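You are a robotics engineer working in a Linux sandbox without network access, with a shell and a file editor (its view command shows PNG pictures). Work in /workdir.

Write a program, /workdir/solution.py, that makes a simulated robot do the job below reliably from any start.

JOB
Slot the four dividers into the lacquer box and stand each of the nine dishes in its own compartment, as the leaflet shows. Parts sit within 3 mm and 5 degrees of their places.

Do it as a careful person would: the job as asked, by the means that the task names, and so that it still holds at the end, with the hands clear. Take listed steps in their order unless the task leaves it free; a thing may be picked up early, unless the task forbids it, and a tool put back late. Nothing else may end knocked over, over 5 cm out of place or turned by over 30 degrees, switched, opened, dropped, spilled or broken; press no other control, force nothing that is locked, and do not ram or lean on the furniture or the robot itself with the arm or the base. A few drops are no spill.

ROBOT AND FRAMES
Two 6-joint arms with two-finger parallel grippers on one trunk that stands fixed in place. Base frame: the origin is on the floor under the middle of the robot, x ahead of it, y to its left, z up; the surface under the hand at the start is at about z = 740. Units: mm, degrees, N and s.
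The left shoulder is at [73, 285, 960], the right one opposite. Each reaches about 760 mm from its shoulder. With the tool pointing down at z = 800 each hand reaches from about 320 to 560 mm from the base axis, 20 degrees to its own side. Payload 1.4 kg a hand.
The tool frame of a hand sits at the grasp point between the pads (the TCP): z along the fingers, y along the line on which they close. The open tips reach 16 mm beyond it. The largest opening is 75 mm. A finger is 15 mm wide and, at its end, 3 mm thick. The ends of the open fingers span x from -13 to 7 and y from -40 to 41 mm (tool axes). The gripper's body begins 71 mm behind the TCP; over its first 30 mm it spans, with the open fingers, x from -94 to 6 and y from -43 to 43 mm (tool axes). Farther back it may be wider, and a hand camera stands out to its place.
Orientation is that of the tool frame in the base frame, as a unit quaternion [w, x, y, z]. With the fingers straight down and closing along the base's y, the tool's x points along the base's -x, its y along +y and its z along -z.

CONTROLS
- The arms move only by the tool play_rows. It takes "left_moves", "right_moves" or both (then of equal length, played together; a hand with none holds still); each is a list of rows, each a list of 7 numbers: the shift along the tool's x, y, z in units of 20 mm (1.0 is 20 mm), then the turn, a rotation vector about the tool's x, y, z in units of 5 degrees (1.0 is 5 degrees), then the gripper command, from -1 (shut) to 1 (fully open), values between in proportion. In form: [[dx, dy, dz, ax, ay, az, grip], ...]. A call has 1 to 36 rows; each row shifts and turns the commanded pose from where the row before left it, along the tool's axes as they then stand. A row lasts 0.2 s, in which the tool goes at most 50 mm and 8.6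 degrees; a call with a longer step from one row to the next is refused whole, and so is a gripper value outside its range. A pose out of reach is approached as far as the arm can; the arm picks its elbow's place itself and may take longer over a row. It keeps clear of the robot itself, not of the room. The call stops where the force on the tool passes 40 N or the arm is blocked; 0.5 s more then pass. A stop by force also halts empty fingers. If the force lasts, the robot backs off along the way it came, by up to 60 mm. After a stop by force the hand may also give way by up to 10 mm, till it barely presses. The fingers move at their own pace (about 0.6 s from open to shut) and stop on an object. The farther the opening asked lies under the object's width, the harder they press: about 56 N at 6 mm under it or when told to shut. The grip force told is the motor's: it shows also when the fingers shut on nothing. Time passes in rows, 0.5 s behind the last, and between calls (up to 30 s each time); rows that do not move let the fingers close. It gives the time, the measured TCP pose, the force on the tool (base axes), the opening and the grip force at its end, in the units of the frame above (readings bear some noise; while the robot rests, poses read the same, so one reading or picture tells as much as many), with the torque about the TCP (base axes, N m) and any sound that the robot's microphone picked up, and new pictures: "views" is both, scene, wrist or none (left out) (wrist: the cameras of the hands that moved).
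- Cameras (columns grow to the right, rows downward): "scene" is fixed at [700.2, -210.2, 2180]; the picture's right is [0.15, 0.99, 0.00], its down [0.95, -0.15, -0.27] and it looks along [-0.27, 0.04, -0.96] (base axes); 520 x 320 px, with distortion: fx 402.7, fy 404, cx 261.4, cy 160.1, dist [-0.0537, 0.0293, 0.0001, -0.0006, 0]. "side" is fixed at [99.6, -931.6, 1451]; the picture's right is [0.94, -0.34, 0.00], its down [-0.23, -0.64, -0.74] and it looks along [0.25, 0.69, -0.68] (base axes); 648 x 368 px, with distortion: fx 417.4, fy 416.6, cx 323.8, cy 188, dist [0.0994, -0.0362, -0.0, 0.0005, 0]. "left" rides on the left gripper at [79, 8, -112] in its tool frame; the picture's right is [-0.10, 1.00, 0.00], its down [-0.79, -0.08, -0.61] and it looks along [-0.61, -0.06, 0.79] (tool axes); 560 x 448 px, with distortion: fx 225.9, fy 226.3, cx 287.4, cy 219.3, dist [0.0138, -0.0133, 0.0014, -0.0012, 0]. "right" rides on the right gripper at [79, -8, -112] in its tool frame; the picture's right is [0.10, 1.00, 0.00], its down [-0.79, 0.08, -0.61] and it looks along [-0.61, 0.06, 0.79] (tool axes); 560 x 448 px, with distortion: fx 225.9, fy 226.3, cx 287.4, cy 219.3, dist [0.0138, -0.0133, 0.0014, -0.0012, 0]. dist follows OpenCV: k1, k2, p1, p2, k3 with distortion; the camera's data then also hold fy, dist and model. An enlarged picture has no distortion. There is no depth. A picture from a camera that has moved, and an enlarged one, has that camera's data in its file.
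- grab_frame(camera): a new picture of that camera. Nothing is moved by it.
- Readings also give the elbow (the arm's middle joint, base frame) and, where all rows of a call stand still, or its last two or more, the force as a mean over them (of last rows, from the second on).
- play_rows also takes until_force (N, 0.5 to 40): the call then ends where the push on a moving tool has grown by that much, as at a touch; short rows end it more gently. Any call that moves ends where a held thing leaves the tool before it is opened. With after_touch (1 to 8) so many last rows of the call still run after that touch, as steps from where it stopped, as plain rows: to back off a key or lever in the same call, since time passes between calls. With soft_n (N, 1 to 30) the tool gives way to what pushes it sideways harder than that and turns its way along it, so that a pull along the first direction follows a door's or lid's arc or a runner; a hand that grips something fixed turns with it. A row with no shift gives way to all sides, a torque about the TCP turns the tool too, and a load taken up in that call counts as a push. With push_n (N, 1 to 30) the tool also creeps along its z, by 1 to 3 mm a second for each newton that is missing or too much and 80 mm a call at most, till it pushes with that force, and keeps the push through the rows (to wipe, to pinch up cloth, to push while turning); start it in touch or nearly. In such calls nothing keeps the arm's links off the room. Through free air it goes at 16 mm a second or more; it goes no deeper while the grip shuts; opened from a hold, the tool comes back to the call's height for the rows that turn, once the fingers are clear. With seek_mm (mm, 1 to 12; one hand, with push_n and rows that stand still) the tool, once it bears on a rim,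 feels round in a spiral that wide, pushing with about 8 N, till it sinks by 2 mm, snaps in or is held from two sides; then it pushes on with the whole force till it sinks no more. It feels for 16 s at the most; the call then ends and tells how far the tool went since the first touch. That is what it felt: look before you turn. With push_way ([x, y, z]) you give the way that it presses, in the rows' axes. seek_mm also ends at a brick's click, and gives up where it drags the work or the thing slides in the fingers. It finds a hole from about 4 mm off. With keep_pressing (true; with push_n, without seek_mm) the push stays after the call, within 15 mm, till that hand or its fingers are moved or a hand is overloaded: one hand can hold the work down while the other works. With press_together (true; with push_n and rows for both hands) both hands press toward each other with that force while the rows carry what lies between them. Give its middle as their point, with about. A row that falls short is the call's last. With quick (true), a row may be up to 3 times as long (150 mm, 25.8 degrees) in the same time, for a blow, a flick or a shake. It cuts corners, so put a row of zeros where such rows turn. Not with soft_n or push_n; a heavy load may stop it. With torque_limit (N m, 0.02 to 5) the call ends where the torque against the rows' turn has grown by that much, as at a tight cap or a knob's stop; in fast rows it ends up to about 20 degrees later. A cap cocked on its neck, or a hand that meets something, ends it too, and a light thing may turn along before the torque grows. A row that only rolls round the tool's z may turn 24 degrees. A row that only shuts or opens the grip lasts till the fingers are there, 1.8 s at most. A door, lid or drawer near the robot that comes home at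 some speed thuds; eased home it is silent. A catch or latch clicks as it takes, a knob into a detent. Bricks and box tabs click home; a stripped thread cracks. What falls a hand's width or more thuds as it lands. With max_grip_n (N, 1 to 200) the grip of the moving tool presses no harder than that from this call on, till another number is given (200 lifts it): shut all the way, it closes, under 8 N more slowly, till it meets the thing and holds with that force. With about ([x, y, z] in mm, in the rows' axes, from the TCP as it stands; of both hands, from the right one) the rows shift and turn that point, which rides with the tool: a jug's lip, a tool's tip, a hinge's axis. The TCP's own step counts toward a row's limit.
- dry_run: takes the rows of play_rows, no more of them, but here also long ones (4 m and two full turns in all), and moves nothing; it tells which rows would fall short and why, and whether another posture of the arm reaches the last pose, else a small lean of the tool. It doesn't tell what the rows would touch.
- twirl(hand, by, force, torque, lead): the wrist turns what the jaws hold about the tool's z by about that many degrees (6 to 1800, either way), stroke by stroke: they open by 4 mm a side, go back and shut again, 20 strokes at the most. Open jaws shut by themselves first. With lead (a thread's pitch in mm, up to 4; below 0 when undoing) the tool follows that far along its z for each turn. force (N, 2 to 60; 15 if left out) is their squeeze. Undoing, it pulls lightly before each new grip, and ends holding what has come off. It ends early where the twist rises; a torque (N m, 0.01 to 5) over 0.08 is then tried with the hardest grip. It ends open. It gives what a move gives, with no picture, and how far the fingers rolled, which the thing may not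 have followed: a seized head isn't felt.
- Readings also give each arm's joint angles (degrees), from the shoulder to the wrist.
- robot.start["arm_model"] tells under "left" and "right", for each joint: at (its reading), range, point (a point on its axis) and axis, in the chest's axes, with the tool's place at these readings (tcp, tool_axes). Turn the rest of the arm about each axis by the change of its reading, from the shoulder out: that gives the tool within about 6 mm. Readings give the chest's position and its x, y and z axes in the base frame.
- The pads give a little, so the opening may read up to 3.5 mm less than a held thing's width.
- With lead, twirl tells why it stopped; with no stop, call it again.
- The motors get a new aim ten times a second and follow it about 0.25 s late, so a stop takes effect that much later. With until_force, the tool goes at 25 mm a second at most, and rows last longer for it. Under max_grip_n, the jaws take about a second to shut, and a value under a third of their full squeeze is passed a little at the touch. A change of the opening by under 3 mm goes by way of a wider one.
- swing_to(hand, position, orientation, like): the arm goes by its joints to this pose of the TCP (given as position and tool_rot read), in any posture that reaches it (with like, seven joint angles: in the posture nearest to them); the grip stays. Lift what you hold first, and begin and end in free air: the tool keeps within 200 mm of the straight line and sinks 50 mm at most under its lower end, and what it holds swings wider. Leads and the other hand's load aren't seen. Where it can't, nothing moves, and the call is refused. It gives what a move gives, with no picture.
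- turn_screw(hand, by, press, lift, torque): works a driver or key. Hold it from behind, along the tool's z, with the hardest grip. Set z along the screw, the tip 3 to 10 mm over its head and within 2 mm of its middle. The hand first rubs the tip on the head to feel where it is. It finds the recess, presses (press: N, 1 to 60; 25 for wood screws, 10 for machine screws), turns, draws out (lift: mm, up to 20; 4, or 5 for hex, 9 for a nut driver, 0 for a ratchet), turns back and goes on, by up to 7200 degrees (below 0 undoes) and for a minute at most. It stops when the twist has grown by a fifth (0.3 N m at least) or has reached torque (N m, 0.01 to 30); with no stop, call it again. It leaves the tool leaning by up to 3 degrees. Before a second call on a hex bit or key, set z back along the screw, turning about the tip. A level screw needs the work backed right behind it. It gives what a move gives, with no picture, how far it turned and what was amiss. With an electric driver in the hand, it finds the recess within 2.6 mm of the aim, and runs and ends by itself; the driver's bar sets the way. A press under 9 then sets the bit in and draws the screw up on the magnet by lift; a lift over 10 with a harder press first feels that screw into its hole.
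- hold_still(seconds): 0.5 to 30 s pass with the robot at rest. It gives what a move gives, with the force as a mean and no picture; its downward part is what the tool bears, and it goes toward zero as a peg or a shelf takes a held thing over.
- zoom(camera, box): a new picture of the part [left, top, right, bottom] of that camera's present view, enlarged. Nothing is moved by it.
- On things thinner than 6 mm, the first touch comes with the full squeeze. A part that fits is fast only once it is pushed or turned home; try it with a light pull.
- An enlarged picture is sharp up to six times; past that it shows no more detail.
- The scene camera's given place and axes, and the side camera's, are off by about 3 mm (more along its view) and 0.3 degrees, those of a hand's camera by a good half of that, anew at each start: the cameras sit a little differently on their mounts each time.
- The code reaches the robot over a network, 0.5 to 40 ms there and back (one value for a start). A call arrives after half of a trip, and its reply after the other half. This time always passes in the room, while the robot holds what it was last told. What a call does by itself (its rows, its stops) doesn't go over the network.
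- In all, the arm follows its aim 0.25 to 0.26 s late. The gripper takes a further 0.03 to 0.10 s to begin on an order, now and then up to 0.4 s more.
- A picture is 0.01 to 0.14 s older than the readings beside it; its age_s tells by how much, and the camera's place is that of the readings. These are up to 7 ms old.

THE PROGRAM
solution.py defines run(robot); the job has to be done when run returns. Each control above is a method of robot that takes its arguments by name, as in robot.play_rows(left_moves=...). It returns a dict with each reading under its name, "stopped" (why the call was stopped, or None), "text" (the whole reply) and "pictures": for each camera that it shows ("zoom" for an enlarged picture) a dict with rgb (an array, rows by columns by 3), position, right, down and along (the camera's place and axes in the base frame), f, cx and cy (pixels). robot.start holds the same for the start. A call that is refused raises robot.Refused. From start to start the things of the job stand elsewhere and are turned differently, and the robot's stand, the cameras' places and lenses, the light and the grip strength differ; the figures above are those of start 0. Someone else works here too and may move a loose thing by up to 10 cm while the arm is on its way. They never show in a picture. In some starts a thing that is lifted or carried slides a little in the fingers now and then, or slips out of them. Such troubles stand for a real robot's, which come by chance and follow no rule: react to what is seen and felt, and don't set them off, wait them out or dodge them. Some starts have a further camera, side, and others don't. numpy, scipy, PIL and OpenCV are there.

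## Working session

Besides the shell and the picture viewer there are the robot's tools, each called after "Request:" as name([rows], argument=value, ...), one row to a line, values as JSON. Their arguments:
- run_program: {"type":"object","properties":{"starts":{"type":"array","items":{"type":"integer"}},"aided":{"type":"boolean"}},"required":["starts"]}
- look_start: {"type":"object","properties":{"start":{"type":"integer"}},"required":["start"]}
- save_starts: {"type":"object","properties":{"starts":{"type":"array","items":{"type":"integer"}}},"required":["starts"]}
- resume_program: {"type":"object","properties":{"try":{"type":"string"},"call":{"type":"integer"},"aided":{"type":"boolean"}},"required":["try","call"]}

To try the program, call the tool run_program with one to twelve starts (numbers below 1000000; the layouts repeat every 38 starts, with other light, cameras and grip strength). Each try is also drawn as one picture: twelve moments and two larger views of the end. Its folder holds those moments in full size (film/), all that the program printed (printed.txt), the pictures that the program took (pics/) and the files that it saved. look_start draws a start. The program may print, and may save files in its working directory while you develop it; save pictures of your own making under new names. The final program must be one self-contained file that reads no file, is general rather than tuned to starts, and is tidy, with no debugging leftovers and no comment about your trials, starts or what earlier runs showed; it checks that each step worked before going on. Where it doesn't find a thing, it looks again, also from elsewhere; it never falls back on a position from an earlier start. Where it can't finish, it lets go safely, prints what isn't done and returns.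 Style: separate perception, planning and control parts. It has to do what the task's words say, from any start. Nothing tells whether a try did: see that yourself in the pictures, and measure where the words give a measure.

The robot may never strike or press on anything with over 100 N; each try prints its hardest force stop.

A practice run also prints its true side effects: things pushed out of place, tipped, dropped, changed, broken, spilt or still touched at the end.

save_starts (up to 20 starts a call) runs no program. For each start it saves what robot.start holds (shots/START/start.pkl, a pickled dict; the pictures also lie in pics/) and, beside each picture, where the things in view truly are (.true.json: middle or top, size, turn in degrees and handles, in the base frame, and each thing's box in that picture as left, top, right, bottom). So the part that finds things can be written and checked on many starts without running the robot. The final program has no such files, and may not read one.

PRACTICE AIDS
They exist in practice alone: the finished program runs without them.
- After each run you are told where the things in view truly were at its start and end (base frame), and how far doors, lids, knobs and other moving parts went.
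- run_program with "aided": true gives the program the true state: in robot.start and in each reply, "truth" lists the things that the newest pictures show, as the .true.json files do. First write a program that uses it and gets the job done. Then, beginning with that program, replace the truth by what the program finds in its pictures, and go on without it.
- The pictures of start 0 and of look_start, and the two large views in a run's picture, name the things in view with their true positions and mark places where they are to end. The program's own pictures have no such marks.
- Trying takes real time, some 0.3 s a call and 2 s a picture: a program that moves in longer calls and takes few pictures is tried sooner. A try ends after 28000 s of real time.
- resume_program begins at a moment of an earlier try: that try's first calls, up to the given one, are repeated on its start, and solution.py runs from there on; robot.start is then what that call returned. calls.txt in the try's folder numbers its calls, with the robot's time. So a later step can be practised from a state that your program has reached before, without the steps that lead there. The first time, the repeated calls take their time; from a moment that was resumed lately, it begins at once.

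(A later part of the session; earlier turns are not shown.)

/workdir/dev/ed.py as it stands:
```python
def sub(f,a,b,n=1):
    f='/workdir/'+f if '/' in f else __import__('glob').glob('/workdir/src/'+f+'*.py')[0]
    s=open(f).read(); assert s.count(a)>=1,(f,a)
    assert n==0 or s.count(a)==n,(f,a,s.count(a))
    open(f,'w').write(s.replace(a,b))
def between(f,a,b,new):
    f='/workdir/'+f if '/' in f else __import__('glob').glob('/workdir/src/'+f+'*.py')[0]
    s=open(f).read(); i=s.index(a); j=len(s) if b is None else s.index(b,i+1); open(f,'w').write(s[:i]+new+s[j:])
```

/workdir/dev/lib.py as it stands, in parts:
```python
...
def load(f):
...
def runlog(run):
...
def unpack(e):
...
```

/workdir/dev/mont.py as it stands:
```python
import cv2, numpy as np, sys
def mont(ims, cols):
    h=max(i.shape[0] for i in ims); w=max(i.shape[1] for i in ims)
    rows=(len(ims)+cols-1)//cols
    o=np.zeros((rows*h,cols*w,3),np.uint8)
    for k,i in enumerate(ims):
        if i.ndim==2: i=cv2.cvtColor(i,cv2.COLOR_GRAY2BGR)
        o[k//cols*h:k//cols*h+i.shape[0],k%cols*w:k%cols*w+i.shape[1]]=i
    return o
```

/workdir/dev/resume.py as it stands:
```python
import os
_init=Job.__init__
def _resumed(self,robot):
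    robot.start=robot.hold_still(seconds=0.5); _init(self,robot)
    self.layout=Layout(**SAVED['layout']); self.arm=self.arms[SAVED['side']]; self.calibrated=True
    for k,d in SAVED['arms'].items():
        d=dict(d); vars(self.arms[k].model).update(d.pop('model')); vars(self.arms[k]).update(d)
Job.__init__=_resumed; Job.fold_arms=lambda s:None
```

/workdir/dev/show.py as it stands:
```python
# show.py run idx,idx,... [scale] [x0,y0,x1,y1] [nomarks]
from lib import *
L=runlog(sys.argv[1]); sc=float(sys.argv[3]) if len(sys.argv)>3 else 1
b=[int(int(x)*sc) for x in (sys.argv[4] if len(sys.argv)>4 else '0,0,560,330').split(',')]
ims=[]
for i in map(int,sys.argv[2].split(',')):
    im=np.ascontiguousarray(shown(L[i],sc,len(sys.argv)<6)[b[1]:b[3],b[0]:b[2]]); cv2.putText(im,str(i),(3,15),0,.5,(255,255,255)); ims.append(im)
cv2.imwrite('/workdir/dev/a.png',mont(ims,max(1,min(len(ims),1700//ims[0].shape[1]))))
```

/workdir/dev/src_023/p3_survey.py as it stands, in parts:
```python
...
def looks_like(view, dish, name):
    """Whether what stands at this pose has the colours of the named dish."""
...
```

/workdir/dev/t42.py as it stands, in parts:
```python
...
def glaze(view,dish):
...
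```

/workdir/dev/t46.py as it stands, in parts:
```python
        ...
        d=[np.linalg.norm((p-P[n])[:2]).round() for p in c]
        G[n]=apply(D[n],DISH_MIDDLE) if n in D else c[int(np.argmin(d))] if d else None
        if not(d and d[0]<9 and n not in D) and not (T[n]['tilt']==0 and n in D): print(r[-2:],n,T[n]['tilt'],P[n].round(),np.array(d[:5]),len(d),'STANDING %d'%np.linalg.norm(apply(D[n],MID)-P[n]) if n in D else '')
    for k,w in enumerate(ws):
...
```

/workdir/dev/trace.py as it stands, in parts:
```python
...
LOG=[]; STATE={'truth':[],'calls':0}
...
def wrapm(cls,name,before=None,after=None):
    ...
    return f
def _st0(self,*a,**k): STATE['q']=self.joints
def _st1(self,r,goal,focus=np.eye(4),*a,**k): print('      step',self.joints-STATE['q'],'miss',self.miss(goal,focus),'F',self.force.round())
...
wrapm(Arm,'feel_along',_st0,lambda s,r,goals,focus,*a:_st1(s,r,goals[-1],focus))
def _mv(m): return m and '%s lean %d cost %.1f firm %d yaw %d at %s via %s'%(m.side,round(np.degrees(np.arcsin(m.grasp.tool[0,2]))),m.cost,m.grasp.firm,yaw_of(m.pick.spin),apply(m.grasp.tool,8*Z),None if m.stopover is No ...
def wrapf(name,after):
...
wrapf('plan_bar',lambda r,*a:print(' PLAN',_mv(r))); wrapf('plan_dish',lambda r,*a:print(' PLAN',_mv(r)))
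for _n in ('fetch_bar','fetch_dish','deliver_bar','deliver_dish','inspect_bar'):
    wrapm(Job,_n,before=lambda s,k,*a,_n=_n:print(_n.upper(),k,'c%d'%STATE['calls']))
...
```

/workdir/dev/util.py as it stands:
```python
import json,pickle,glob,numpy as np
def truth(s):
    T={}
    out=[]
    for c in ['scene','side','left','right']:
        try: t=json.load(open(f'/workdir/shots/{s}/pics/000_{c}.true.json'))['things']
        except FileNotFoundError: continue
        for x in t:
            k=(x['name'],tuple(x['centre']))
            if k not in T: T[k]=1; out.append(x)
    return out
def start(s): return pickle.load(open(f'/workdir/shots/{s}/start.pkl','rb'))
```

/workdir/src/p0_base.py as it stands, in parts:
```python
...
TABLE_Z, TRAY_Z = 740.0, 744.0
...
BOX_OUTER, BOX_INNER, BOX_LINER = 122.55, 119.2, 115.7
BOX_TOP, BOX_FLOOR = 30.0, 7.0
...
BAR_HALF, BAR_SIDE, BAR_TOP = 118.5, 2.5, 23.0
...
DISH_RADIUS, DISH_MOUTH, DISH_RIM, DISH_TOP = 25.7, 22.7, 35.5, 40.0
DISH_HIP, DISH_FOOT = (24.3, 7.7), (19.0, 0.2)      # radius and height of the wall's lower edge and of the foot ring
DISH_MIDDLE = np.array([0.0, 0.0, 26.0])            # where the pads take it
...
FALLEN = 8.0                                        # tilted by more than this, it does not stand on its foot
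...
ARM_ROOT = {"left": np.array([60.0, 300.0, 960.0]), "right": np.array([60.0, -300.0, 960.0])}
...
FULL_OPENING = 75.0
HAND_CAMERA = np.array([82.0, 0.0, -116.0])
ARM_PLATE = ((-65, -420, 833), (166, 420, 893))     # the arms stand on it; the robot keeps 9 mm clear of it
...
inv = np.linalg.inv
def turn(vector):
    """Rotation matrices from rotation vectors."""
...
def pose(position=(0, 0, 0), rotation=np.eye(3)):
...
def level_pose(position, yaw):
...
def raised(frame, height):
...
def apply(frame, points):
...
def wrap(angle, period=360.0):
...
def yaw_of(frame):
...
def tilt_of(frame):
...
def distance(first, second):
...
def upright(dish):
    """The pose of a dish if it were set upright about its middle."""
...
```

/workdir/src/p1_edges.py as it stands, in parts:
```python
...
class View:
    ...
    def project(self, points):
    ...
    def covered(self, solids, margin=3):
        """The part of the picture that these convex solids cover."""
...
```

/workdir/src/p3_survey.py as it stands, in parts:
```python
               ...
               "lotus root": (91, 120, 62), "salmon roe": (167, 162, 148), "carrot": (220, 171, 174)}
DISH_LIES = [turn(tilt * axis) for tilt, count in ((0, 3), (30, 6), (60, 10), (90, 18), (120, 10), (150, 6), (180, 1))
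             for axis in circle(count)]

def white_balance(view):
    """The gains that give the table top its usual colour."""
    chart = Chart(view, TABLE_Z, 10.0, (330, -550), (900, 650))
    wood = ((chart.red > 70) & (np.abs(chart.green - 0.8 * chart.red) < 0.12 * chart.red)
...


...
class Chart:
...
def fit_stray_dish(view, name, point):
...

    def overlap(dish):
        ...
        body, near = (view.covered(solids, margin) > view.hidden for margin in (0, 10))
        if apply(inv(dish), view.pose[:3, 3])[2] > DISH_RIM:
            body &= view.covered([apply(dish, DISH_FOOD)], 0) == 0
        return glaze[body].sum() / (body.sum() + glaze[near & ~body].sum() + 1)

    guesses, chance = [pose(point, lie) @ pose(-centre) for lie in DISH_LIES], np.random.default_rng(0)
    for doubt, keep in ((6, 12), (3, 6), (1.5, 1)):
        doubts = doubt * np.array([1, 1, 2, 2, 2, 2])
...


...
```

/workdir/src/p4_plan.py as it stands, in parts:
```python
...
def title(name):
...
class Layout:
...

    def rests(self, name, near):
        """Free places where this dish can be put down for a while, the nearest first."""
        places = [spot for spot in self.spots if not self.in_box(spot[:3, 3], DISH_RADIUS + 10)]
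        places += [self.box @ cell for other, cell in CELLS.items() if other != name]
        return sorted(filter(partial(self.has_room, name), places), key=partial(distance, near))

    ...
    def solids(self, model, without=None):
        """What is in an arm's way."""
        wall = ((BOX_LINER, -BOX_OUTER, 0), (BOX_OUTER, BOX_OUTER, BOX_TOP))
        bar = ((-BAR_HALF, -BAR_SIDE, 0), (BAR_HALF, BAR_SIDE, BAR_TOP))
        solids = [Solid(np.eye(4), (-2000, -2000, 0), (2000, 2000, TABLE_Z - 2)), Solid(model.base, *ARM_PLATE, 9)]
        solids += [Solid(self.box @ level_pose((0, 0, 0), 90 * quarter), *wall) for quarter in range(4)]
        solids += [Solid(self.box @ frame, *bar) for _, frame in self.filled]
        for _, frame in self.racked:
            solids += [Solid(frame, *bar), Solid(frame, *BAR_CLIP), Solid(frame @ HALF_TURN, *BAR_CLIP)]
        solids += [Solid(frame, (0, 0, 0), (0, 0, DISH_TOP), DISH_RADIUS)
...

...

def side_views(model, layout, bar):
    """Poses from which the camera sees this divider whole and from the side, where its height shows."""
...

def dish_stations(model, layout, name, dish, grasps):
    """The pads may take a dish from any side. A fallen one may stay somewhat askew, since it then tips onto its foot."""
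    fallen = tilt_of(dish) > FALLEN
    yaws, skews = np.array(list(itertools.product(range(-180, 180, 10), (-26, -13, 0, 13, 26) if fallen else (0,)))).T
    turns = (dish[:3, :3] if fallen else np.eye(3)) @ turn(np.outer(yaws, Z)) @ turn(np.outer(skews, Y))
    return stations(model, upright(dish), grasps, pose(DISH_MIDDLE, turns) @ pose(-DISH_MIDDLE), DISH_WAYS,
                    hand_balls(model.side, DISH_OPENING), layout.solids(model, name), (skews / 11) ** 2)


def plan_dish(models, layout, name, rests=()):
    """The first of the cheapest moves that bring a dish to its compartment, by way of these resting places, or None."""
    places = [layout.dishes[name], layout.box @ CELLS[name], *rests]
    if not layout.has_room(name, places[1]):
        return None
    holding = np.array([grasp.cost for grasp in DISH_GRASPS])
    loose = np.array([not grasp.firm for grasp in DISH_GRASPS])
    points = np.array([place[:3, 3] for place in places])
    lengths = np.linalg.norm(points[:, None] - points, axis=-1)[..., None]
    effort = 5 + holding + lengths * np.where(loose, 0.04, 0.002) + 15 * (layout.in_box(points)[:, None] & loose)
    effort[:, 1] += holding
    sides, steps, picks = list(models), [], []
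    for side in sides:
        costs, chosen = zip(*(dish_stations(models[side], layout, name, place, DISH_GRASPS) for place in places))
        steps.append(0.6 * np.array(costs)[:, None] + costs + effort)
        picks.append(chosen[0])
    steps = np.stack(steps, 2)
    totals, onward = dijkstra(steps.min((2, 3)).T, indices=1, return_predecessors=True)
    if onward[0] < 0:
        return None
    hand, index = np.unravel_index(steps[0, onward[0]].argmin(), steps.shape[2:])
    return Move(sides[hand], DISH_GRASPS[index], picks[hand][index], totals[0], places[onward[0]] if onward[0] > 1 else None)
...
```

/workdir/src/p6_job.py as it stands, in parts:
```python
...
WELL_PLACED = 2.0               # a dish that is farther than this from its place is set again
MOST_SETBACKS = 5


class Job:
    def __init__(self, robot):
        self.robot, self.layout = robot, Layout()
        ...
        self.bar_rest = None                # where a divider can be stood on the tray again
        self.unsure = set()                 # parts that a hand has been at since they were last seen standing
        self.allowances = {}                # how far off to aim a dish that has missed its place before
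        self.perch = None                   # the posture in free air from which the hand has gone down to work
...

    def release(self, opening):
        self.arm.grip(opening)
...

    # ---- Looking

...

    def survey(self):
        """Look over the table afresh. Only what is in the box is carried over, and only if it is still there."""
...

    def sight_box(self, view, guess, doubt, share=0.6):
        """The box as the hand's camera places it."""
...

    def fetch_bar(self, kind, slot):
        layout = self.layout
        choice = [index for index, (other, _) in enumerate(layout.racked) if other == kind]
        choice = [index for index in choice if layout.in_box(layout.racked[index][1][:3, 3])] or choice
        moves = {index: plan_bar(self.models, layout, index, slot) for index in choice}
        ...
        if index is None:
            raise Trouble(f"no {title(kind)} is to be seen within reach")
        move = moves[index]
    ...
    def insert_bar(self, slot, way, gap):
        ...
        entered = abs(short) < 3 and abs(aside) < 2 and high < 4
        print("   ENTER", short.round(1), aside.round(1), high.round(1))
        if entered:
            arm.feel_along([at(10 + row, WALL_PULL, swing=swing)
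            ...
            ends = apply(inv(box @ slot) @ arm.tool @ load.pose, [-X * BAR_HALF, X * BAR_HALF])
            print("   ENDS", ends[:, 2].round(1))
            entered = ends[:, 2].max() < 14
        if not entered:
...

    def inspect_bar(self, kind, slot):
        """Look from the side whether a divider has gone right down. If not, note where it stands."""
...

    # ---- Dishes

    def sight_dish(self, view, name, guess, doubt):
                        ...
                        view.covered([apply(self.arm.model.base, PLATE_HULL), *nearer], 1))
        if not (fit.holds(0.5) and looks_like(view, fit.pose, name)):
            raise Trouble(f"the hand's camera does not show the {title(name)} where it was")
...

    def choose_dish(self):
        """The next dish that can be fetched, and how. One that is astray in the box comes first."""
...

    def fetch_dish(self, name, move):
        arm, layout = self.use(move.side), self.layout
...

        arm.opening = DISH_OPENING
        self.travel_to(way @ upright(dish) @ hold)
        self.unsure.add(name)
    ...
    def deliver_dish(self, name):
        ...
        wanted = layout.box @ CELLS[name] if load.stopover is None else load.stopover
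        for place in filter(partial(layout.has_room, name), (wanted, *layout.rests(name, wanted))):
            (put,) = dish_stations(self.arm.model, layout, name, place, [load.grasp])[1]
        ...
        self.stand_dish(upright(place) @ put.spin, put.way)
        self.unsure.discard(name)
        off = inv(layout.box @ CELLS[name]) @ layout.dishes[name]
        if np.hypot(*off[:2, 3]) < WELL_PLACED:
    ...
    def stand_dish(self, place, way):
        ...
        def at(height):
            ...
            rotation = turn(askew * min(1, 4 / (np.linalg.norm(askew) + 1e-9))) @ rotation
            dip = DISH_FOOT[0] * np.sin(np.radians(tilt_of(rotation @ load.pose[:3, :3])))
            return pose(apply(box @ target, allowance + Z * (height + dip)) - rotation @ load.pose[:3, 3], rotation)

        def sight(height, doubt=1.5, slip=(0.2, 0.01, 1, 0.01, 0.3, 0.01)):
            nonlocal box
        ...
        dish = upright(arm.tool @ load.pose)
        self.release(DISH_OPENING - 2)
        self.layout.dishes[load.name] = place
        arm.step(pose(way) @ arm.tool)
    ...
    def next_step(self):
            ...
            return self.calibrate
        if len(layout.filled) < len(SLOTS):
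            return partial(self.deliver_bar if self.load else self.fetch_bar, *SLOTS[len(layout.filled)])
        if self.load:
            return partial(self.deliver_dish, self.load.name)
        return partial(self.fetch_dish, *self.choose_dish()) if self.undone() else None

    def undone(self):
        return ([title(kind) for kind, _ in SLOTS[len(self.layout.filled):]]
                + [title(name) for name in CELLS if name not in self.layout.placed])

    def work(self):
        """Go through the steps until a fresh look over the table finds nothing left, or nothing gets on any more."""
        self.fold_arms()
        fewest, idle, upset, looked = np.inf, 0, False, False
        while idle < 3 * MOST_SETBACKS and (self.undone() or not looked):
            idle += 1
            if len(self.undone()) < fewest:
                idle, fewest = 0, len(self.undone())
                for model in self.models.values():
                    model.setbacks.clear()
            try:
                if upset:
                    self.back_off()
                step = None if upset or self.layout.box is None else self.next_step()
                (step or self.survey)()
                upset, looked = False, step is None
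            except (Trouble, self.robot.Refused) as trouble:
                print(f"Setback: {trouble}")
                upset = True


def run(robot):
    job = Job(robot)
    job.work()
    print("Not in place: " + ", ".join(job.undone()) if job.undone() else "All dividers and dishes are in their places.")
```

```bash
cd /workdir/dev; cat > e.py <<'E'
from ed import *
sub('p3','''        if apply(inv(dish), view.pose[:3, 3])[2] > DISH_RIM:
            body &= view.covered([apply(dish, DISH_FOOD)], 0) == 0
        return glaze[body].sum() / (body.sum() + glaze[near & ~body].sum() + 1)
''','''        food = (view.covered([apply(dish, DISH_FOOD)], 0) > 0) & (apply(inv(dish), view.pose[:3, 3])[2] > DISH_RIM)
        return glaze[body > food].sum() / ((body > food).sum() + glaze[near > body].sum() + 0.2 * glaze[food].sum() + 1)
''')
sub('p3','''    guesses, chance = [pose(point, lie) @ pose(-centre) for lie in DISH_LIES], np.random.default_rng(0)
''','''    guesses, chance = [pose(point) @ lie @ pose(-centre) for lie in DISH_LIES], np.random.default_rng(0)
''')
between('p3','DISH_LIES =','\n\ndef white','''DISH_LIES = [pose(Z * height, turn(tilt * axis))
             for tilt, count in ((0, 3), (30, 6), (60, 10), (90, 18), (120, 10), (150, 6), (180, 1))
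             for axis in circle(count) for height in ((-6, 10, 24) if tilt < 45 else (0,))]
''')
sub('dev/t46.py',"if n in D else c[","if n in D and np.linalg.norm(apply(D[n],MID)-P[n])<30 else c[")
sub('dev/t46.py',"        if not(d and","        if 0 and not(d and")
E
python3 e.py; export OMP_NUM_THREADS=1 OPENBLAS_NUM_THREADS=1; python3 t46.py 0 > o0.txt & python3 t46.py 1 > o1.txt; wait; cat o0.txt o1.txt
```

```text
   39 2 fish cake tilt 4/0 [0. 1. 4.] 2.5s
   39 6 salmon roe tilt 90/89 [ 0. -0.  5.] 2.3s
   39 10 prawn tilt 89/89 [1. 2. 7.] 2.3s
   39 11 prawn tilt 90/89 [1. 1. 6.] 2.4s
   43 5 salmon roe tilt 68/67 [-1.  2.  5.] 2.3s
   43 8 lotus root tilt 91/89 [ 6.  5. -3.] 2.8s
   46 9 egg roll tilt 6/0 [ 9.  3. -9.] 2.7s
   56 4 lotus root tilt 91/89 [1. 2. 6.] 2.6s
   42 1 chestnut tilt 62/57 [  8.   9. -31.] 3.2s
   42 12 black bean tilt 87/89 [-1. -2.  7.] 2.3s
   42 15 kelp roll tilt 88/89 [-3. -1.  6.] 2.4s
   44 1 prawn tilt 55/57 [-0.  1.  7.] 2.7s
   44 5 salmon roe NONE 89
   44 9 chestnut tilt 7/12 [-3.  2. -2.] 2.4s
   44 13 egg roll tilt 88/89 [-2.  0.  6.] 2.5s
   44 15 lotus root tilt 2/0 [  3.   2. -11.] 2.7s
   66 8 chestnut tilt 90/89 [0. 2. 6.] 3.1s
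   66 10 fish cake tilt 86/89 [-1. -3.  6.] 3.0s
```

```bash
cd /workdir/dev; cat > t47.py <<'E'
from lib import *
out=pickle.load(open('cache/fallen.pkl','rb')); MID=20*Z
def items():
    for r,e,ws in out: yield r,e
    for r in sorted(glob.glob('/workdir/runs/023_*')+glob.glob('/workdir/runs/020_*')):
        L=[e for e in pickle.load(open(r+'/log.pkl','rb')) if not e['wrist'] and e['truth']]
        for e in L[:1]+L[-1:]: yield r[-11:],e
R=[]
for r,e in items():
    v=unpack(e); box=find_box(v,e['filled']); T={t['name'][:-5]:t for t in e['truth']}; B=T['lacque']
    M=box@inv(level_pose(np.array(B['centre'])-15*Z,wrap(B['yaw'],90)))
    for n,d in find_dishes(v,box).items():
        ok=n in T and np.linalg.norm((apply(M,T[n]['centre'])-d[:3,3])[:2])<25
        sunk=np.abs((inv(box)@d)[:2,3]).max()<BOX_OUTER
        f=fit_shape(v,partial(dish_outline,sunk=sunk),d,(1.5,1.5,.01,.01,.01,.01))
        rim=apply(d,Z*DISH_RIM); ch=Chart(v,rim[2],1.6,rim[:2]-32,rim[:2]+32.1); lk=dish_likeness(ch)[n][19:22,19:22].max()
        R.append((ok,f.share,lk,n,r))
for ok in (0,1):
    a=np.array([x[1:3] for x in R if x[0]==ok]); print(ok,len(a),np.percentile(a,[0,1,5,25,50,75,95,100],axis=0).T)
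print([(x[3],round(x[1],2),round(float(x[2]),2)) for x in R if not x[0]])
print([(x[3],round(x[1],2),round(float(x[2]),2),x[4]) for x in R if x[0] and (x[1]<.75 or x[2]<.88)])
E
python3 t47.py
```

```text
0 18 [[0.49 0.5  0.53 0.56 0.6  0.67 0.75 0.76]
 [0.8  0.8  0.8  0.82 0.85 0.87 0.89 0.91]]
1 450 [[0.58 0.61 0.72 0.85 0.97 1.   1.   1.  ]
 [0.8  0.91 0.96 0.98 0.99 0.99 0.99 0.99]]
[('lotus root', 0.62, 0.86), ('lotus root', 0.55, 0.91), ('chestnut', 0.58, 0.87), ('fish cake', 0.56, 0.82), ('fish cake', 0.75, 0.86), ('lotus root', 0.64, 0.86), ('egg roll', 0.74, 0.83), ('fish cake', 0.65, 0.82), ('egg roll', 0.56, 0.81), ('lotus root', 0.53, 0.88), ('fish cake', 0.75, 0.82), ('lotus root', 0.76, 0.8), ('lotus root', 0.56, 0.87), ('salmon roe', 0.62, 0.8), ('salmon roe', 0.57, 0.88), ('lotus root', 0.67, 0.88), ('fish cake', 0.58, 0.85), ('salmon roe', 0.49, 0.83)]
[('chestnut', 0.62, 0.97, '024_start44'), ('chestnut', 0.65, 0.94, '024_start56'), ('egg roll', 0.69, 0.99, '20_start100'), ('fish cake', 0.69, 0.99, '20_start100'), ('fish cake', 0.61, 0.99, '020_start53'), ('lotus root', 0.73, 0.98, '020_start53'), ('chestnut', 0.6, 0.81, '020_start53'), ('fish cake', 0.62, 0.99, '020_start53'), ('lotus root', 0.7, 0.98, '020_start53'), ('chestnut', 0.58, 0.81, '020_start53'), ('egg roll', 0.74, 0.99, '020_start56'), ('fish cake', 0.72, 0.97, '020_start66'), ('fish cake', 0.7, 0.99, '020_start70'), ('fish cake', 0.72, 0.99, '020_start72'), ('fish cake', 0.71, 0.99, '020_start72'), ('fish cake', 0.67, 0.99, '020_start73'), ('fish cake', 0.66, 0.99, '020_start73'), ('fish cake', 0.7, 0.99, '020_start88'), ('kelp roll', 0.72, 0.98, '023_start42'), ('fish cake', 0.62, 0.99, '023_start53'), ('chestnut', 0.58, 0.81, '023_start53'), ('lotus root', 0.71, 0.98, '023_start53'), ('chestnut',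 0.59, 0.8, '023_start53'), ('egg roll', 0.75, 0.99, '023_start56'), ('fish cake', 0.74, 0.99, '023_start72'), ('fish cake', 0.73, 0.99, '023_start72'), ('fish cake', 0.67, 0.99, '023_start73'), ('fish cake', 0.69, 0.98, '023_start73')]
```

```bash
cd /workdir/dev; cat > t48.py <<'E'
from lib import *
L=[e for e in runlog('023_start53') if not e['wrist']]; e=L[1]; v=unpack(e); print(e['dishes']['chestnut'][:3,3], {n:d[:2,3].round() for n,d in e['dishes'].items()})
c=v.project(e['dishes']['chestnut'][:3,3]); cv2.imwrite('a.png',cv2.resize(cv2.getRectSubPix(v.rgb[...,::-1].astype(np.uint8),(400,300),tuple(map(float,c))),None,fx=2,fy=2))
E
python3 t48.py
```

```text
[ 177.62 -267.11  742.  ] {'egg roll': array([ 541., -466.]), 'salmon roe': array([ 496., -268.]), 'fish cake': array([ 366., -497.]), 'black bean': array([ 364., -406.]), 'carrot': array([ 466., -348.]), 'prawn': array([ 269., -228.]), 'kelp roll': array([ 371., -321.]), 'lotus root': array([ 230., -485.]), 'chestnut': array([ 178., -267.])}
```

View /workdir/dev/a.png

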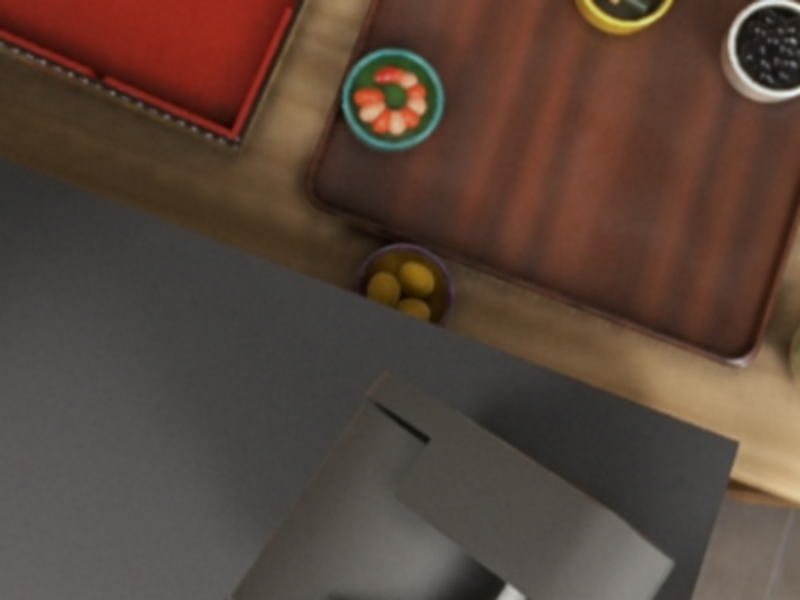

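```bash
cd /workdir/dev; cp -r ../src src_024; cat > e.py <<'E'
from ed import *
# ---- planning
between('p4','        wall = ((BOX_LINER, -BOX_OUTER','        for _, frame in self.racked:','''        wall = ((BOX_LINER, -BOX_OUTER, 0), (BOX_OUTER, BOX_OUTER, BOX_TOP))
        bar = ((-BAR_HALF, -BAR_SIDE, 0), (BAR_HALF, BAR_SIDE, BAR_TOP))
        solids = [Solid(np.eye(4), (-2000, -2000, 0), (2000, 2000, TABLE_Z - 2)), Solid(model.base, *ARM_PLATE, 9)]
        if self.box is not None:
            solids += [Solid(self.box @ level_pose((0, 0, 0), 90 * quarter), *wall) for quarter in range(4)]
            solids += [Solid(self.box @ frame, *bar) for _, frame in self.filled]
''')
sub('p4','''def side_views(''','''def lookouts(model, layout):
    """Poses from which the hand's camera covers the table as far as the arm reaches."""
    root, outward = ARM_ROOT[model.side], np.sign(ARM_ROOT[model.side][1])
    tools = [viewpoint(model, layout, apply(level_pose(root, outward * yaw), (reach, 0, -30)), outward * yaw, 0)
             for yaw, reach in ((25, 320), (-15, 300), (-55, 360), (-50, 480), (-15, 470), (20, 470))]
    return [tool for tool in tools if tool is not None]


def close_views(models, layout, point):
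    """Hands and poses from which a camera sees this point from near by, past the arms' plate."""
    views = []
    for side in sorted(models, key=lambda side: abs(np.linalg.norm(point - ARM_ROOT[side]) - 430)):
        frame = level_pose(point, bearing_from(side, point))
        for ahead, yaw in ((0, 0), (20, 50), (20, -50), (60, 85), (60, -85), (-50, 0), (-100, 0)):
            tool = viewpoint(models[side], layout, apply(frame, (ahead, 0, 85)), yaw_of(frame) + yaw, -10)
            if tool is not None and apply(tool, HAND_CAMERA)[0] > ARM_PLATE[1][0] + 25:
                views.append((side, tool))
    return views


def side_views(''')
between('p4','def dish_stations','def plan_dish','''def dish_stations(model, layout, name, dish, grasps):
    """The pads may take a dish from any side. A fallen one may stay somewhat askew, since it then tips onto its foot.

    One that is upside down is first laid on its side.
    """
    tilt, balls = tilt_of(dish), hand_balls(model.side, DISH_OPENING)
    axes, rolls, skews = np.eye(3), (-95, 95) if tilt > 125 else (0,), (0,)
    if tilt > FALLEN:
        axes, skews = dish[:3, :3], (-26, -13, 0, 13, 26)
        balls = np.concatenate([balls, hand_balls(model.side, 2 * DISH_RADIUS + 2)])
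    yaws, rolls, skews = np.array(list(itertools.product(range(-180, 180, 10), rolls, skews))).T
    turns = axes @ turn(np.outer(yaws, Z)) @ turn(np.outer(rolls + skews, Y))
    return stations(model, upright(dish), grasps, pose(DISH_MIDDLE, turns) @ pose(-DISH_MIDDLE), DISH_WAYS,
                    balls, layout.solids(model, name), (skews / 11) ** 2)


def plan_rest(model, layout, load, places):
    """The first of these places where the hand can put its load down, turned to suit the hand, and the way there."""
    for place in places:
        if load.name in CELLS:
            place = upright(place)
            (put,) = dish_stations(model, layout, load.name, place, [load.grasp])[1]
        else:
            (put,) = bar_stations(model, layout, place, [load.grasp], BAR_RELEASE)[1]
        if put:
            return place @ put.spin, put.way
    return None


''')
sub('p4','''        places = [spot for spot in self.spots if not self.in_box(spot[:3, 3], DISH_RADIUS + 10)]
        places += [self.box @ cell for other, cell in CELLS.items() if other != name]
''','''        places = [spot for spot in self.spots if not self.in_box(spot[:3, 3], DISH_RADIUS + 10)]
        places += [self.box @ cell for other, cell in CELLS.items() if other != name and cells]
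''')
sub('p4','def rests(self, name, near):','def rests(self, name, near, cells=True):')

# ---- job
sub('p6','''        self.unsure = set()                 # parts that a hand has been at since they were last seen standing
''','''        self.unchecked = None               # the slot that a divider was brought to, until it has been looked at
        self.unsure = set()                 # dishes that may have fallen over
''')
between('p6','    def survey(self):','    def sight_box','''    def views(self):
        """Views of the table: the fixed camera's, then those of the hands from one place after another."""
        self.park()
        yield self.table_view()
        for side in [self.arm.side] if self.load else self.arms:
            for tool in lookouts(self.models[side], self.layout):
                yield self.look_from(side, tool)

    def look_from(self, side, tool):
        arm = self.use(side)
        if not self.load:
            arm.opening = FULL_OPENING
        self.travel_to(tool)
        return arm.look()

    def survey(self):
        """Look over the table afresh. Only what is in the box is carried over, and only if it is still there."""
        before, views = self.layout, self.views()
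        view = next(views)
        before.leaflet = find_leaflet(view)
        box = first_found("box", (find_box(other, before.filled) for other in itertools.chain([view], views)))
        racked, dishes = find_racked_bars(view), find_dishes(view, box)
        racked += [(kind, box @ inv(before.box) @ bar) for kind, bar in before.racked if before.in_box(bar[:3, 3])]
        if self.load:
            dishes.pop(self.load.name, None)
        self.unsure |= {name for name, dish in before.dishes.items()
                        if name not in dishes or distance(dish, dishes[name]) > 12 or tilt_of(dish) > FALLEN}
        placed = {name for name in before.placed & set(dishes) if distance(dishes[name], box @ CELLS[name]) < 3}
        self.unsure -= placed
        standing = [dish for name, dish in dishes.items() if name not in self.unsure]
        spots = find_free_spots(view, [box, *standing, *(bar for _, bar in racked), *before.spots]) + standing
        self.layout = Layout(box, before.leaflet, racked, before.filled, dishes, placed, spots)

''')
sub('p6','''class Job:
''','''def first_found(what, sightings):
    for found in sightings:
        if found is not None:
            return found
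    raise Trouble(f"the {what} is nowhere to be seen")


class Job:
''')
between('p6','    def fetch_bar(self','        choice = [index for index in choice if','''    def search_bar(self, kind):
        bars = (bar for view in self.views() for other, bar in find_racked_bars(view) if other == kind)
        self.layout.racked.append((kind, first_found(title(kind), bars)))

    def fetch_bar(self, kind, slot):
        layout = self.layout
        choice = [index for index, (other, _) in enumerate(layout.racked) if other == kind]
''')
sub('p6','''no {title(kind)} is to be seen within reach''','''no {title(kind)} is within reach''')
sub('p6','''        print("   ENTER", short.round(1), aside.round(1), high.round(1))
''','')
sub('p6','''            print("   ENDS", ends[:, 2].round(1))
''','')
between('p6','    def inspect_bar','    # ---- Dishes','''    def inspect_bar(self, kind):
        """Look from the side whether a divider has gone right down. If not, note where it stands."""
        layout, slot, outline = self.layout, self.unchecked, partial(bar_outline, kind=kind, ground="box")
        for tool in side_views(self.arm.model, layout, layout.box @ slot)[:3]:
            view = self.look_from(self.arm.side, tool)
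            box = self.sight_box(view, layout.box, 4)
            home = fit_shape(view, outline, box @ slot, (0.5, 0.3, 0.4, 0.5, 0.1, 0.1))
            high = best_fit(view, outline, [box @ slot @ stand for stand in HIGH_STANDS], (3, 2, 3, 2, 1.5, 1))
            if home.holds(max(0.45, high.share - 0.1)):
                layout.filled.append((kind, slot))
                break
            if high.holds(0.55):
                layout.racked.append((kind, layout.box @ inv(box) @ high.pose))
                break
        else:
            raise Trouble(f"the {title(kind)} is not to be seen in its slot")
        self.unchecked = None

    def deliver_bar(self, kind, slot):
        layout = self.layout
        rest = plan_rest(self.arm.model, layout, self.load, [layout.box @ slot])
        if rest:
            place, way = rest
            self.unchecked = inv(layout.box) @ place
            if any(self.insert_bar(self.unchecked, way, gap) for gap in ENTRY_GAPS[self.load.setbacks:]):
                self.release()
                self.arm.step(pose(way) @ self.arm.tool)
                return
        self.arm.model.setbacks.append(self.arm.joints)
        self.put_aside()
        raise Trouble(f"the {title(kind)} does not go into its slot")

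''')
between('p6','    def release(self','    # ---- Looking','''    def release(self):
        self.arm.grip(DISH_OPENING - 2 if self.load.name in CELLS else BAR_RELEASE)
        self.carry(None)

    def put_aside(self):
        """Stand the held part outside the box. It is pressed down a little, which sets it level in the fingers."""
        arm, load, layout = self.arm, self.load, self.layout
        places = layout.rests(load.name, arm.tool, cells=False) if load.name in CELLS else [self.bar_rest]
        place, way = self.choose_rest(places)
        goal = place @ inv(load.pose)
        self.travel_to(pose(way) @ goal)
        arm.settle(raised(goal, 6), load.pose, (3, 1.5, 3, 1, 1, 1))
        arm.step(raised(goal, -4), load.pose, pace=0.25)
        self.release()
        self.unchecked = None
        arm.step(pose(way) @ goal)

    def choose_rest(self, places):
        rest = plan_rest(self.arm.model, self.layout, self.load, places)
        if rest is None:
            raise Trouble(f"there is no place within reach for the {title(self.load.name)}")
        return rest

''')
sub('p6','''        if not (fit.holds(0.5) and looks_like(view, fit.pose, name)):''','''        if not fit.holds(0.5):''')
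between('p6','    def choose_dish','    def fetch_dish','''    def examine(self, name, view):
        """Look closely at each place where this view may show the dish, and give its pose if it is there."""
        layout, standing = self.layout, find_dishes(view, self.layout.box)
        points = [apply(standing[name], DISH_MIDDLE)] if name in standing else []
        others = [apply(dish, DISH_MIDDLE) for other, dish in layout.dishes.items() if other not in self.unsure | {name}]
        points += [point for point in find_glaze(view, name) if all(np.linalg.norm(point - other) > 35 for other in others + points)]
        for point in sorted(points[:3], key=lambda point: distance(pose(point), layout.box)):
            for side, tool in close_views(self.models, layout, point)[:2]:
                dish = fit_stray_dish(self.look_from(side, tool), name, point)
                if dish is not None and all(np.linalg.norm(apply(dish, DISH_MIDDLE) - other) > 25 for other in others):
                    return dish
        return None

    def search_dish(self, name):
        self.unsure.discard(name)
        self.layout.dishes[name] = first_found(title(name), (self.examine(name, view) for view in self.views()))

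    def dish_step(self):
        """A dish that may have fallen is looked for first. Then one that is astray in the box is fetched, then the rest."""
        layout = self.layout
        if self.unsure:
            return partial(self.search_dish, min(self.unsure))
        waiting = [name for name in CELLS if name in layout.dishes and name not in layout.placed]
        for name in sorted(waiting, key=lambda name: (self.fetched.count(name) // 5, not layout.in_box(layout.dishes[name][:3, 3]))):
            move = plan_dish(self.models, layout, name)
            if move is None or move.cost > 13:
                move = plan_dish(self.models, layout, name, layout.rests(name, layout.dishes[name])[:45])
            if move:
                return partial(self.fetch_dish, name, move)
        self.unsure = set(CELLS) - layout.placed
        raise Trouble("no dish is to be seen within reach")

''')
sub('p6','''        self.allowances = {} ''','''        self.fetched = []                   # the dishes that a hand has gone for, once for each time
        self.allowances = {} ''')
sub('p6','''        arm.opening = DISH_OPENING
        self.travel_to(way''','''        self.fetched.append(name)
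        arm.opening = DISH_OPENING
        self.travel_to(way''')
between('p6','        for place in filter(partial(layout.has_room, name), (wanted','        self.unsure.discard(name)\n        off','''        self.stand_dish(*self.choose_rest(filter(partial(layout.has_room, name), (wanted, *layout.rests(name, wanted)))))
''')
between('p6','            dip = DISH_FOOT[0]','        def sight(height','''            tilt = np.radians(min(tilt_of(rotation @ load.pose[:3, :3]), 90))
            base = apply(load.pose, Z * DISH_TOP / 2 * (1 - np.cos(tilt)))
            dip = -((load.corners(pose(-base), DISH_BASE if tilt < 1 else DISH_WALL)) @ rotation[2]).min()
            return pose(apply(box @ target, allowance + Z * (height + dip)) - rotation @ base, rotation)

''')
sub('p6','''            dip = -((load.corners(pose(-base), DISH_BASE if tilt < 1 else DISH_WALL)) @ rotation[2]).min()
''','''            dip = ((base - apply(load.pose, np.concatenate([DISH_BASE, DISH_WALL]))) @ rotation[2]).max()
''')
sub('p6','self.release(DISH_OPENING - 2)\n        self.layout','self.release()\n        self.layout')
between('p6','        if len(layout.filled) < len(SLOTS):','    def undone','''        if len(layout.filled) < len(SLOTS):
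            kind, slot = SLOTS[len(layout.filled)]
            if self.load:
                return partial(self.deliver_bar, kind, slot)
            loose = [other for other, _ in layout.racked].count(kind)
            if self.unchecked is not None and loose < self.undone().count(title(kind)):
                return partial(self.inspect_bar, kind)
            return partial(self.fetch_bar, kind, slot) if loose else partial(self.search_bar, kind)
        if self.load:
            return partial(self.deliver_dish, self.load.name) if self.load.setbacks % 4 < 3 else self.put_aside
        return self.dish_step() if self.undone() else None

''')
between('p6','    def work(self)',None,'''    def work(self):
        """Go through the steps until a fresh look over the table finds nothing left, or nothing gets on any more."""
        fewest, idle, upset, looked = np.inf, 0, False, False
        while idle < MOST_IDLE_STEPS and (self.undone() or not looked):
            idle += 1
            if len(self.undone()) < fewest:
                idle, fewest = 0, len(self.undone())
                for model in self.models.values():
                    model.setbacks.clear()
            try:
                if upset:
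                    self.back_off()
                step = None if upset or self.layout.box is None else self.next_step()
                (step or self.survey)()
                upset, looked = False, step is None
            except (Trouble, self.robot.Refused) as trouble:
                print(f"Setback: {trouble}")
                upset = True

    def finish(self):
        """Put down whatever is still in the hand and draw the arm back."""
        if self.undone():
            self.back_off()
        if self.load:
            self.put_aside()
        self.park()

    def persist(self, step, tries=3):
        for _ in range(tries):
            try:
                step()
                return True
            except (Trouble, self.robot.Refused) as trouble:
                print(f"Setback: {trouble}")
        return False


def run(robot):
    job = Job(robot)
    if job.persist(job.fold_arms):
        job.work()
        job.persist(job.finish)
    print("Not in place: " + ", ".join(job.undone()) if job.undone() else "All dividers and dishes are in their places.")
''')
sub('p6','MOST_SETBACKS = 5','MOST_IDLE_STEPS = 30            # so many steps in a row may pass with no further part in its place')
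sub('dev/trace.py',"for _n in ('fetch_bar','fetch_dish','deliver_bar','deliver_dish','inspect_bar'):","wrapm(Job,'put_aside',before=lambda s:print('PUT_ASIDE'))\nfor _n in ('fetch_bar','fetch_dish','deliver_bar','deliver_dish','inspect_bar','search_dish','search_bar','examine'):")
sub('dev/trace.py',"def _st0(","""_stray=fit_stray_dish
def fit_stray_dish(view,name,point):
    i=view.index; del view.index; r=_stray(view,name,point); view.index=i
    T={t['name']:t for t in STATE['truth']}.get(name+' dish',{})
    print(' STRAY #%d'%i,name,point,None if r is None else (apply(r,20*Z),round(tilt_of(r)),r[:3,2]),T.get('centre'),T.get('tilt'))
    if r is not None: LOG[i]['fits'].append(dict(name='dish_outline',kw={},pose=r,share=1))
    return r
def _st0(""")
sub('dev/trace.py',"def _mv(m): return m and '%s lean","def _mv(m): return m and 'spin %d '%tilt_of(m.pick.spin)+'%s lean")
E
python3 e.py; cat > drop2.py <<'E'
_stand=Job.stand_dish; DROPPED=set()
def stand_dish(self,place,way):
    L,arm,name=self.layout,self.arm,self.load.name
    rng=STATE.setdefault('rng',np.random.default_rng(int(self.robot.start['left_position'][0]*10)))
    if name in DROPPED or not self.load.grasp.firm or (DROPPED.add(name) or rng.random()<.45): return _stand(self,place,way)
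    for k in range(400):
        p=L.box@pose((*rng.uniform(-125,125,2),7))
        if min([distance(p,d) for d in L.dishes.values()])>60-k/10 and min(np.abs((inv(L.box)@p-c)[:2,3]).max() for c in CELLS.values())>17:
            (put,)=dish_stations(arm.model,L,name,raised(p,50),[self.load.grasp])[1]
            if put: break
    else: return _stand(self,place,way)
    self.travel_to(upright(raised(p,50))@put.spin@self.load.grasp.tool)
    self.release(); self.perch=None; arm.step(raised(arm.tool,25))
    print('DROP',name,(inv(L.box)@p)[:2,3])
    raise Trouble('dropped')
Job.stand_dish=stand_dish
E
cd ..; python3 dev/build.py trace drop2; python3 -c "import solution"; grep -n "TROUBLE" -B6 runs/024_start43/printed.txt | cut -c1-160 | head -70
```

```text
153-   #51 c158 bar 0.81/172 [ 3.9   4.48 -3.56 -2.01 -5.14 -0.41]
154-   #51 c158 bar 0.83/169 [ 1.68  3.16 -6.73 -0.78  3.25  1.35]
155-   #51 c158 bar 0.78/171 [ -1.26   6.88 -10.51  -3.01  -0.24   0.08]
156-FETCH_BAR black c158
157- PLAN right lean 5 cost 1.3 firm 1 yaw 0 at [-69.   0.  17.] via None
158-   #52 c163 bar 0.73/160 [0.03 0.71 0.9  0.01 0.04 0.18]
159:TROUBLE c163 the hand's camera does not show the black divider where it was [367. -47. 841.] 74.9
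160-Setback the hand's camera does not show the black divider where it was
161-SURVEY #53 c177 box [383.12 -93.09] 2.0 bars 2 + 2 dishes 9 placed 0 leaflet True
162-FETCH_BAR black c177
163- PLAN right lean 5 cost 1.3 firm 1 yaw 0 at [-69.   0.  17.] via None
164-   #54 c180 bar 0.75/124 [-2.06  0.22  1.24  0.   -0.02  0.29]
165:TROUBLE c180 the hand's camera does not show the black divider where it was [368. -50. 841.] 74.9
166-Setback the hand's camera does not show the black divider where it was
167-SURVEY #55 c194 box [383.12 -93.1 ] 2.0 bars 2 + 2 dishes 9 placed 0 leaflet True
168-FETCH_BAR black c194
169- PLAN right lean 5 cost 1.3 firm 1 yaw 0 at [-69.   0.  17.] via None
170-   #56 c197 bar 0.81/174 [-8.39  0.36 -0.84  0.01  0.1   0.07]
171:TROUBLE c197 the hand's camera does not show the black divider where it was [371. -48. 839.] 74.9
172-Setback the hand's camera does not show the black divider where it was
173-SURVEY #57 c211 box [383.12 -93.1 ] 2.0 bars 2 + 2 dishes 9 placed 0 leaflet True
174-FETCH_BAR black c211
175- PLAN right lean 5 cost 1.3 firm 1 yaw 0 at [-69.   0.  17.] via None
176-   #58 c214 bar 0.84/178 [-9.34 -0.08 -1.34  0.01  0.1   0.19]
177:TROUBLE c214 the hand's camera does not show the black divider where it was [369. -49. 840.] 74.9
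178-Setback the hand's camera does not show the black divider where it was
179-SURVEY #59 c228 box [383.12 -93.1 ] 2.0 bars 2 + 2 dishes 9 placed 0 leaflet True
180-FETCH_BAR black c228
181- PLAN right lean 5 cost 1.3 firm 1 yaw 0 at [-69.   0.  17.] via None
182-   #60 c231 bar 0.72/186 [-0.36 -0.87 -2.27 -0.    0.09  0.46]
183:TROUBLE c231 the hand's camera does not show the black divider where it was [368. -49. 838.] 74.9
--
361-   #105 c457 box 0.81/392 [-3.67 -1.5   1.3   1.38  0.68 -0.46]
362-   #106 c459 box 0.98/126 [-2.23  2.43 -2.26  0.25 -0.99 -0.27]
363-   #107 c461 box 0.94/239 [-1.92  2.69 -1.55  0.25 -0.62 -0.26]
364-   #108 c463 box 0.99/493 [-0.15  0.15 -0.74 -0.02  0.04 -0.22]
365-   #109 c465 box 0.98/448 [ 0.31  0.16 -0.5  -0.11  0.08 -0.29]
366-   #110 c467 box 1.00/36 [-1.77  1.52  1.07 -0.15 -0.18  0.15]
367:TROUBLE c467 the hand's camera does not show the box where it was [ 599. -112.  842.] 74.9
```

```bash
cd /workdir; sed -n 118,157p runs/024_start43/printed.txt | cut -c1-170; sed -n 184,215p runs/024_start43/printed.txt | cut -c1-150; cd dev; python3 show.py 024_start43 50,51,52,56 1.5
```

```text
      step [ 0.09 -0.06  0.    0.08  0.02 -0.07] miss [-1.1   0.51 -1.41  0.06  0.05 -0.01] F [ 0. -2.  1.]
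   #42 c133 box 0.87/397 [ 0.43 -0.49 -0.77 -0.07 -0.22  0.  ]
      step [ 0.03  0.05 -0.02 -0.18 -0.08 -0.01] miss [-0.05  0.29  0.79 -0.18  0.27 -0.01] F [-2.  3. -0.]
   #43 c135 box 0.88/395 [ 0.11  0.11  0.42 -0.02  0.07 -0.01]
      step [-0.05  0.67  0.07 -0.4  -0.42  0.01] miss [-1.32  0.03  4.82 -0.09  0.73 -0.14] F [0. 0. 1.]
      step [-0.55  0.14 -0.38  0.49  0.92  0.47] miss [ 2.73 -0.77  8.26  0.39  0.02 -0.13] F [ 1. -1.  1.]
   #44 c138 box 0.88/384 [ 1.51 -0.99 -0.55  0.05 -0.03  0.08]
   ENTER 0.3 0.2 7.8
      step [ 0.08 -1.16  0.23  0.71  0.29 -0.08] miss [-0.53  1.82 -0.02  0.38 -0.3   0.01] F [ 1. -1. -1.]
 INSERTED False
   #46 c142 bar 1.00/46 [ 0.15  0.34  0.11 -0.05  0.23 -0.1 ]
   #46 c142 bar 1.00/46 [-0.14  0.37  0.99 -0.04 -0.57 -0.09]
   #46 c142 bar 1.00/46 [-0.09  0.37  0.2  -0.11 -5.86 -0.1 ]
   #46 c142 bar 1.00/46 [-0.11  0.35  1.11 -0.12  5.05 -0.11]
   #45 c141 box 0.94/473 [-0.7  -0.16 -1.26  0.37 -0.1  -0.04]
      step [-0.98 -1.21  7.73 -9.15  3.5   0.52] miss [-0.77 -0.    1.14 -0.33  0.05 -0.  ] F [-1. -0. -0.]
   #47 c144 box 0.87/407 [ 0.55  0.03  0.09 -0.11 -0.01 -0.03]
      step [-0.09  0.41  0.6  -0.9   0.1  -0.  ] miss [-1.08  0.39 -1.52 -0.29  0.02 -0.14] F [ 0. -0.  0.]
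      step [ 0.07 -0.32  0.18  0.09 -0.1   0.09] miss [-0.94  0.67  0.37 -0.41  0.08  0.01] F [-1.  3. -1.]
      step [-0.07  0.01 -0.   -0.1   0.22  0.01] miss [-0.57  0.35  0.18 -0.4  -0.16 -0.02] F [-1.  1. -0.]
   #48 c148 box 0.88/400 [ 0.63 -0.39 -0.09 -0.04 -0.06  0.04]
      step [-0.09  1.17  0.09 -1.   -0.4   0.01] miss [-1.29 -0.45 -0.18 -0.41  0.37 -0.14] F [ 1. -4. -0.]
      step [-0.64  0.33  0.24 -0.07  1.18  0.78] miss [ 3.44 -0.12 -1.03  0.32 -0.45  0.1 ] F [-1.  3.  0.]
   #49 c151 box 0.90/364 [ 1.32 -0.63 -0.39  0.05  0.06  0.11]
   ENTER 0.8 0.4 -1.5
      step [-0.19  1.26 -0.06 -0.95  0.61  0.4 ] miss [ 5.49 -0.33  0.16  0.7  -0.94  0.48] F [ 2. -2.  0.]
      step [ 1.48  0.43  0.23 -0.78 -4.19 -1.29] miss [ 1.53  0.03 -0.67 -0.89 -0.6   0.18] F [-2.  3. -1.]
   #50 c154 box 0.90/299 [ 0.07  0.28  0.26 -0.13 -0.04 -0.04]
   ENDS [1.6 2.7]
 INSERTED True
   grip 14.0 -> 14.0
      step [ 0.08 -4.07 -5.88 10.   -0.   -0.12] miss [-0.51  0.55  0.15 -0.06  0.02  0.05] F [-1.  1. -0.]
INSPECT_BAR black c156
   #51 c158 box 0.97/439 [-0.19  0.34  0.31 -0.15  0.46  0.14]
   #51 c158 bar 0.72/181 [-0.12  0.09 -0.06  0.13 -0.02 -0.03]
   #51 c158 bar 0.81/172 [ 3.9   4.48 -3.56 -2.01 -5.14 -0.41]
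   #51 c158 bar 0.83/169 [ 1.68  3.16 -6.73 -0.78  3.25  1.35]
   #51 c158 bar 0.78/171 [ -1.26   6.88 -10.51  -3.01  -0.24   0.08]
FETCH_BAR black c158
 PLAN right lean 5 cost 1.3 firm 1 yaw 0 at [-69.   0.  17.] via None
Setback the hand's camera does not show the black divider where it was
SURVEY #61 c245 box [383.12 -93.09] 2.0 bars 2 + 2 dishes 9 placed 0 leaflet True
FETCH_BAR black c245
 PLAN right lean 5 cost 1.3 firm 1 yaw 0 at [-69.   0.  17.] via None
   #62 c248 bar 0.82/203 [-5.08 -6.89 -2.06  0.02  0.04 -2.36]
   #63 c250 bar 0.82/194 [-0.57  3.18 -0.    0.   -0.    1.24]
      step [ 0.72  4.93  2.91 -7.5  -0.    0.4 ] miss [-1.46 -1.01 -0.48 -0.11  0.17 -0.09] F [-1. -1. -0.]
      step [ 0.15  4.29  0.12 -3.87 -0.43  0.1 ] miss [ 0.98 -0.3   0.1  -0.75  0.43  0.15] F [ 1. -0. -1.]
   #64 c253 bar 0.77/124 [ 1.5   0.81 -0.    0.   -0.    0.02]
   grip 0 -> 4.3
      step [-0.25 -2.73  0.11  1.91  0.52  0.31] miss [-0.23  0.19  0.21  0.76 -0.38  0.07] F [2. 1. 0.]
      step [ 0.26 -6.   -3.8  10.2  -0.31 -0.21] miss [ 1.27 -1.49 -0.12  0.23  0.16 -0.1 ] F [-3. -1. -0.]
DELIVER_BAR black c256
   #66 c259 bar 1.00/61 [-2.59  0.25 -0.19  0.28  2.57 -0.17]
   #66 c259 bar 0.97/62 [-2.35  0.31 -1.13  0.28  2.71 -0.17]
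   #66 c259 bar 1.00/52 [-2.34  0.32 -1.18  0.29 -4.45 -0.19]
   #66 c259 bar 0.85/62 [-2.43  0.33 -0.87  0.29  7.66 -0.15]
   #65 c258 box 1.00/381 [ 0.58 -1.23  0.98 -0.   -0.08 -0.07]
      step [  1.27   0.     6.59 -11.21  -2.95  -0.89] miss [-0.06 -0.22  0.32 -0.21  0.32  0.07] F [-1.  0. -0.]
   #67 c261 box 0.87/372 [ 0.46  0.76 -0.32 -0.09  0.01 -0.08]
      step [ 0.29  0.6   0.01 -0.28 -0.28 -0.22] miss [-0.47 -0.63  0.15 -0.66  0.46  0.03] F [-1.  0.  0.]
   #68 c263 box 0.87/362 [ 0.29  0.43 -0.19 -0.04 -0.   -0.13]
      step [ 0.14 -0.47  0.01 -0.12  0.01  0.02] miss [ 1.31  0.53  1.8  -0.39 -0.04  0.04] F [1. 0. 0.]
      step [-0.04  0.5   0.02  0.03  0.01 -0.02] miss [-0.38 -0.53 -0.26 -0.65  0.45 -0.  ] F [-0. -0. -0.]
   #69 c266 box 0.87/363 [-0.23 -0.36  0.23  0.01  0.01  0.08]
      step [ 0.32  1.78  0.08 -1.6  -0.5  -0.2 ] miss [ 0.77  0.39 -0.4  -1.17  0.42  0.16] F [1. 0. 0.]
      step [ 0.61  0.9  -0.1  -0.03 -0.71 -0.78] miss [ 3.94  0.91 -0.91 -2.04  0.71 -0.05] F [ 1.  1. -2.]
   #70 c269 box 0.86/301 [ 0.35  0.61 -0.41 -0.11 -0.03 -0.12]
   ENTER 0.3 0.4 -1.6
      step [ 0.19  2.09  0.01 -1.67 -0.4   0.01] miss [ 4.82  0.08 -0.33 -2.69  0.91  0.  ] F [ 2.  2. -0.]
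      step [-1.9   0.73  0.   -0.6   3.51  1.67] miss [ 1.21  0.21 -0.84  0.04 -0.53  0.08] F [ 2.  0. -1.]
   #71 c272 box 0.91/270 [-0.11 -0.06  0.07  0.09 -0.1   0.04]
```

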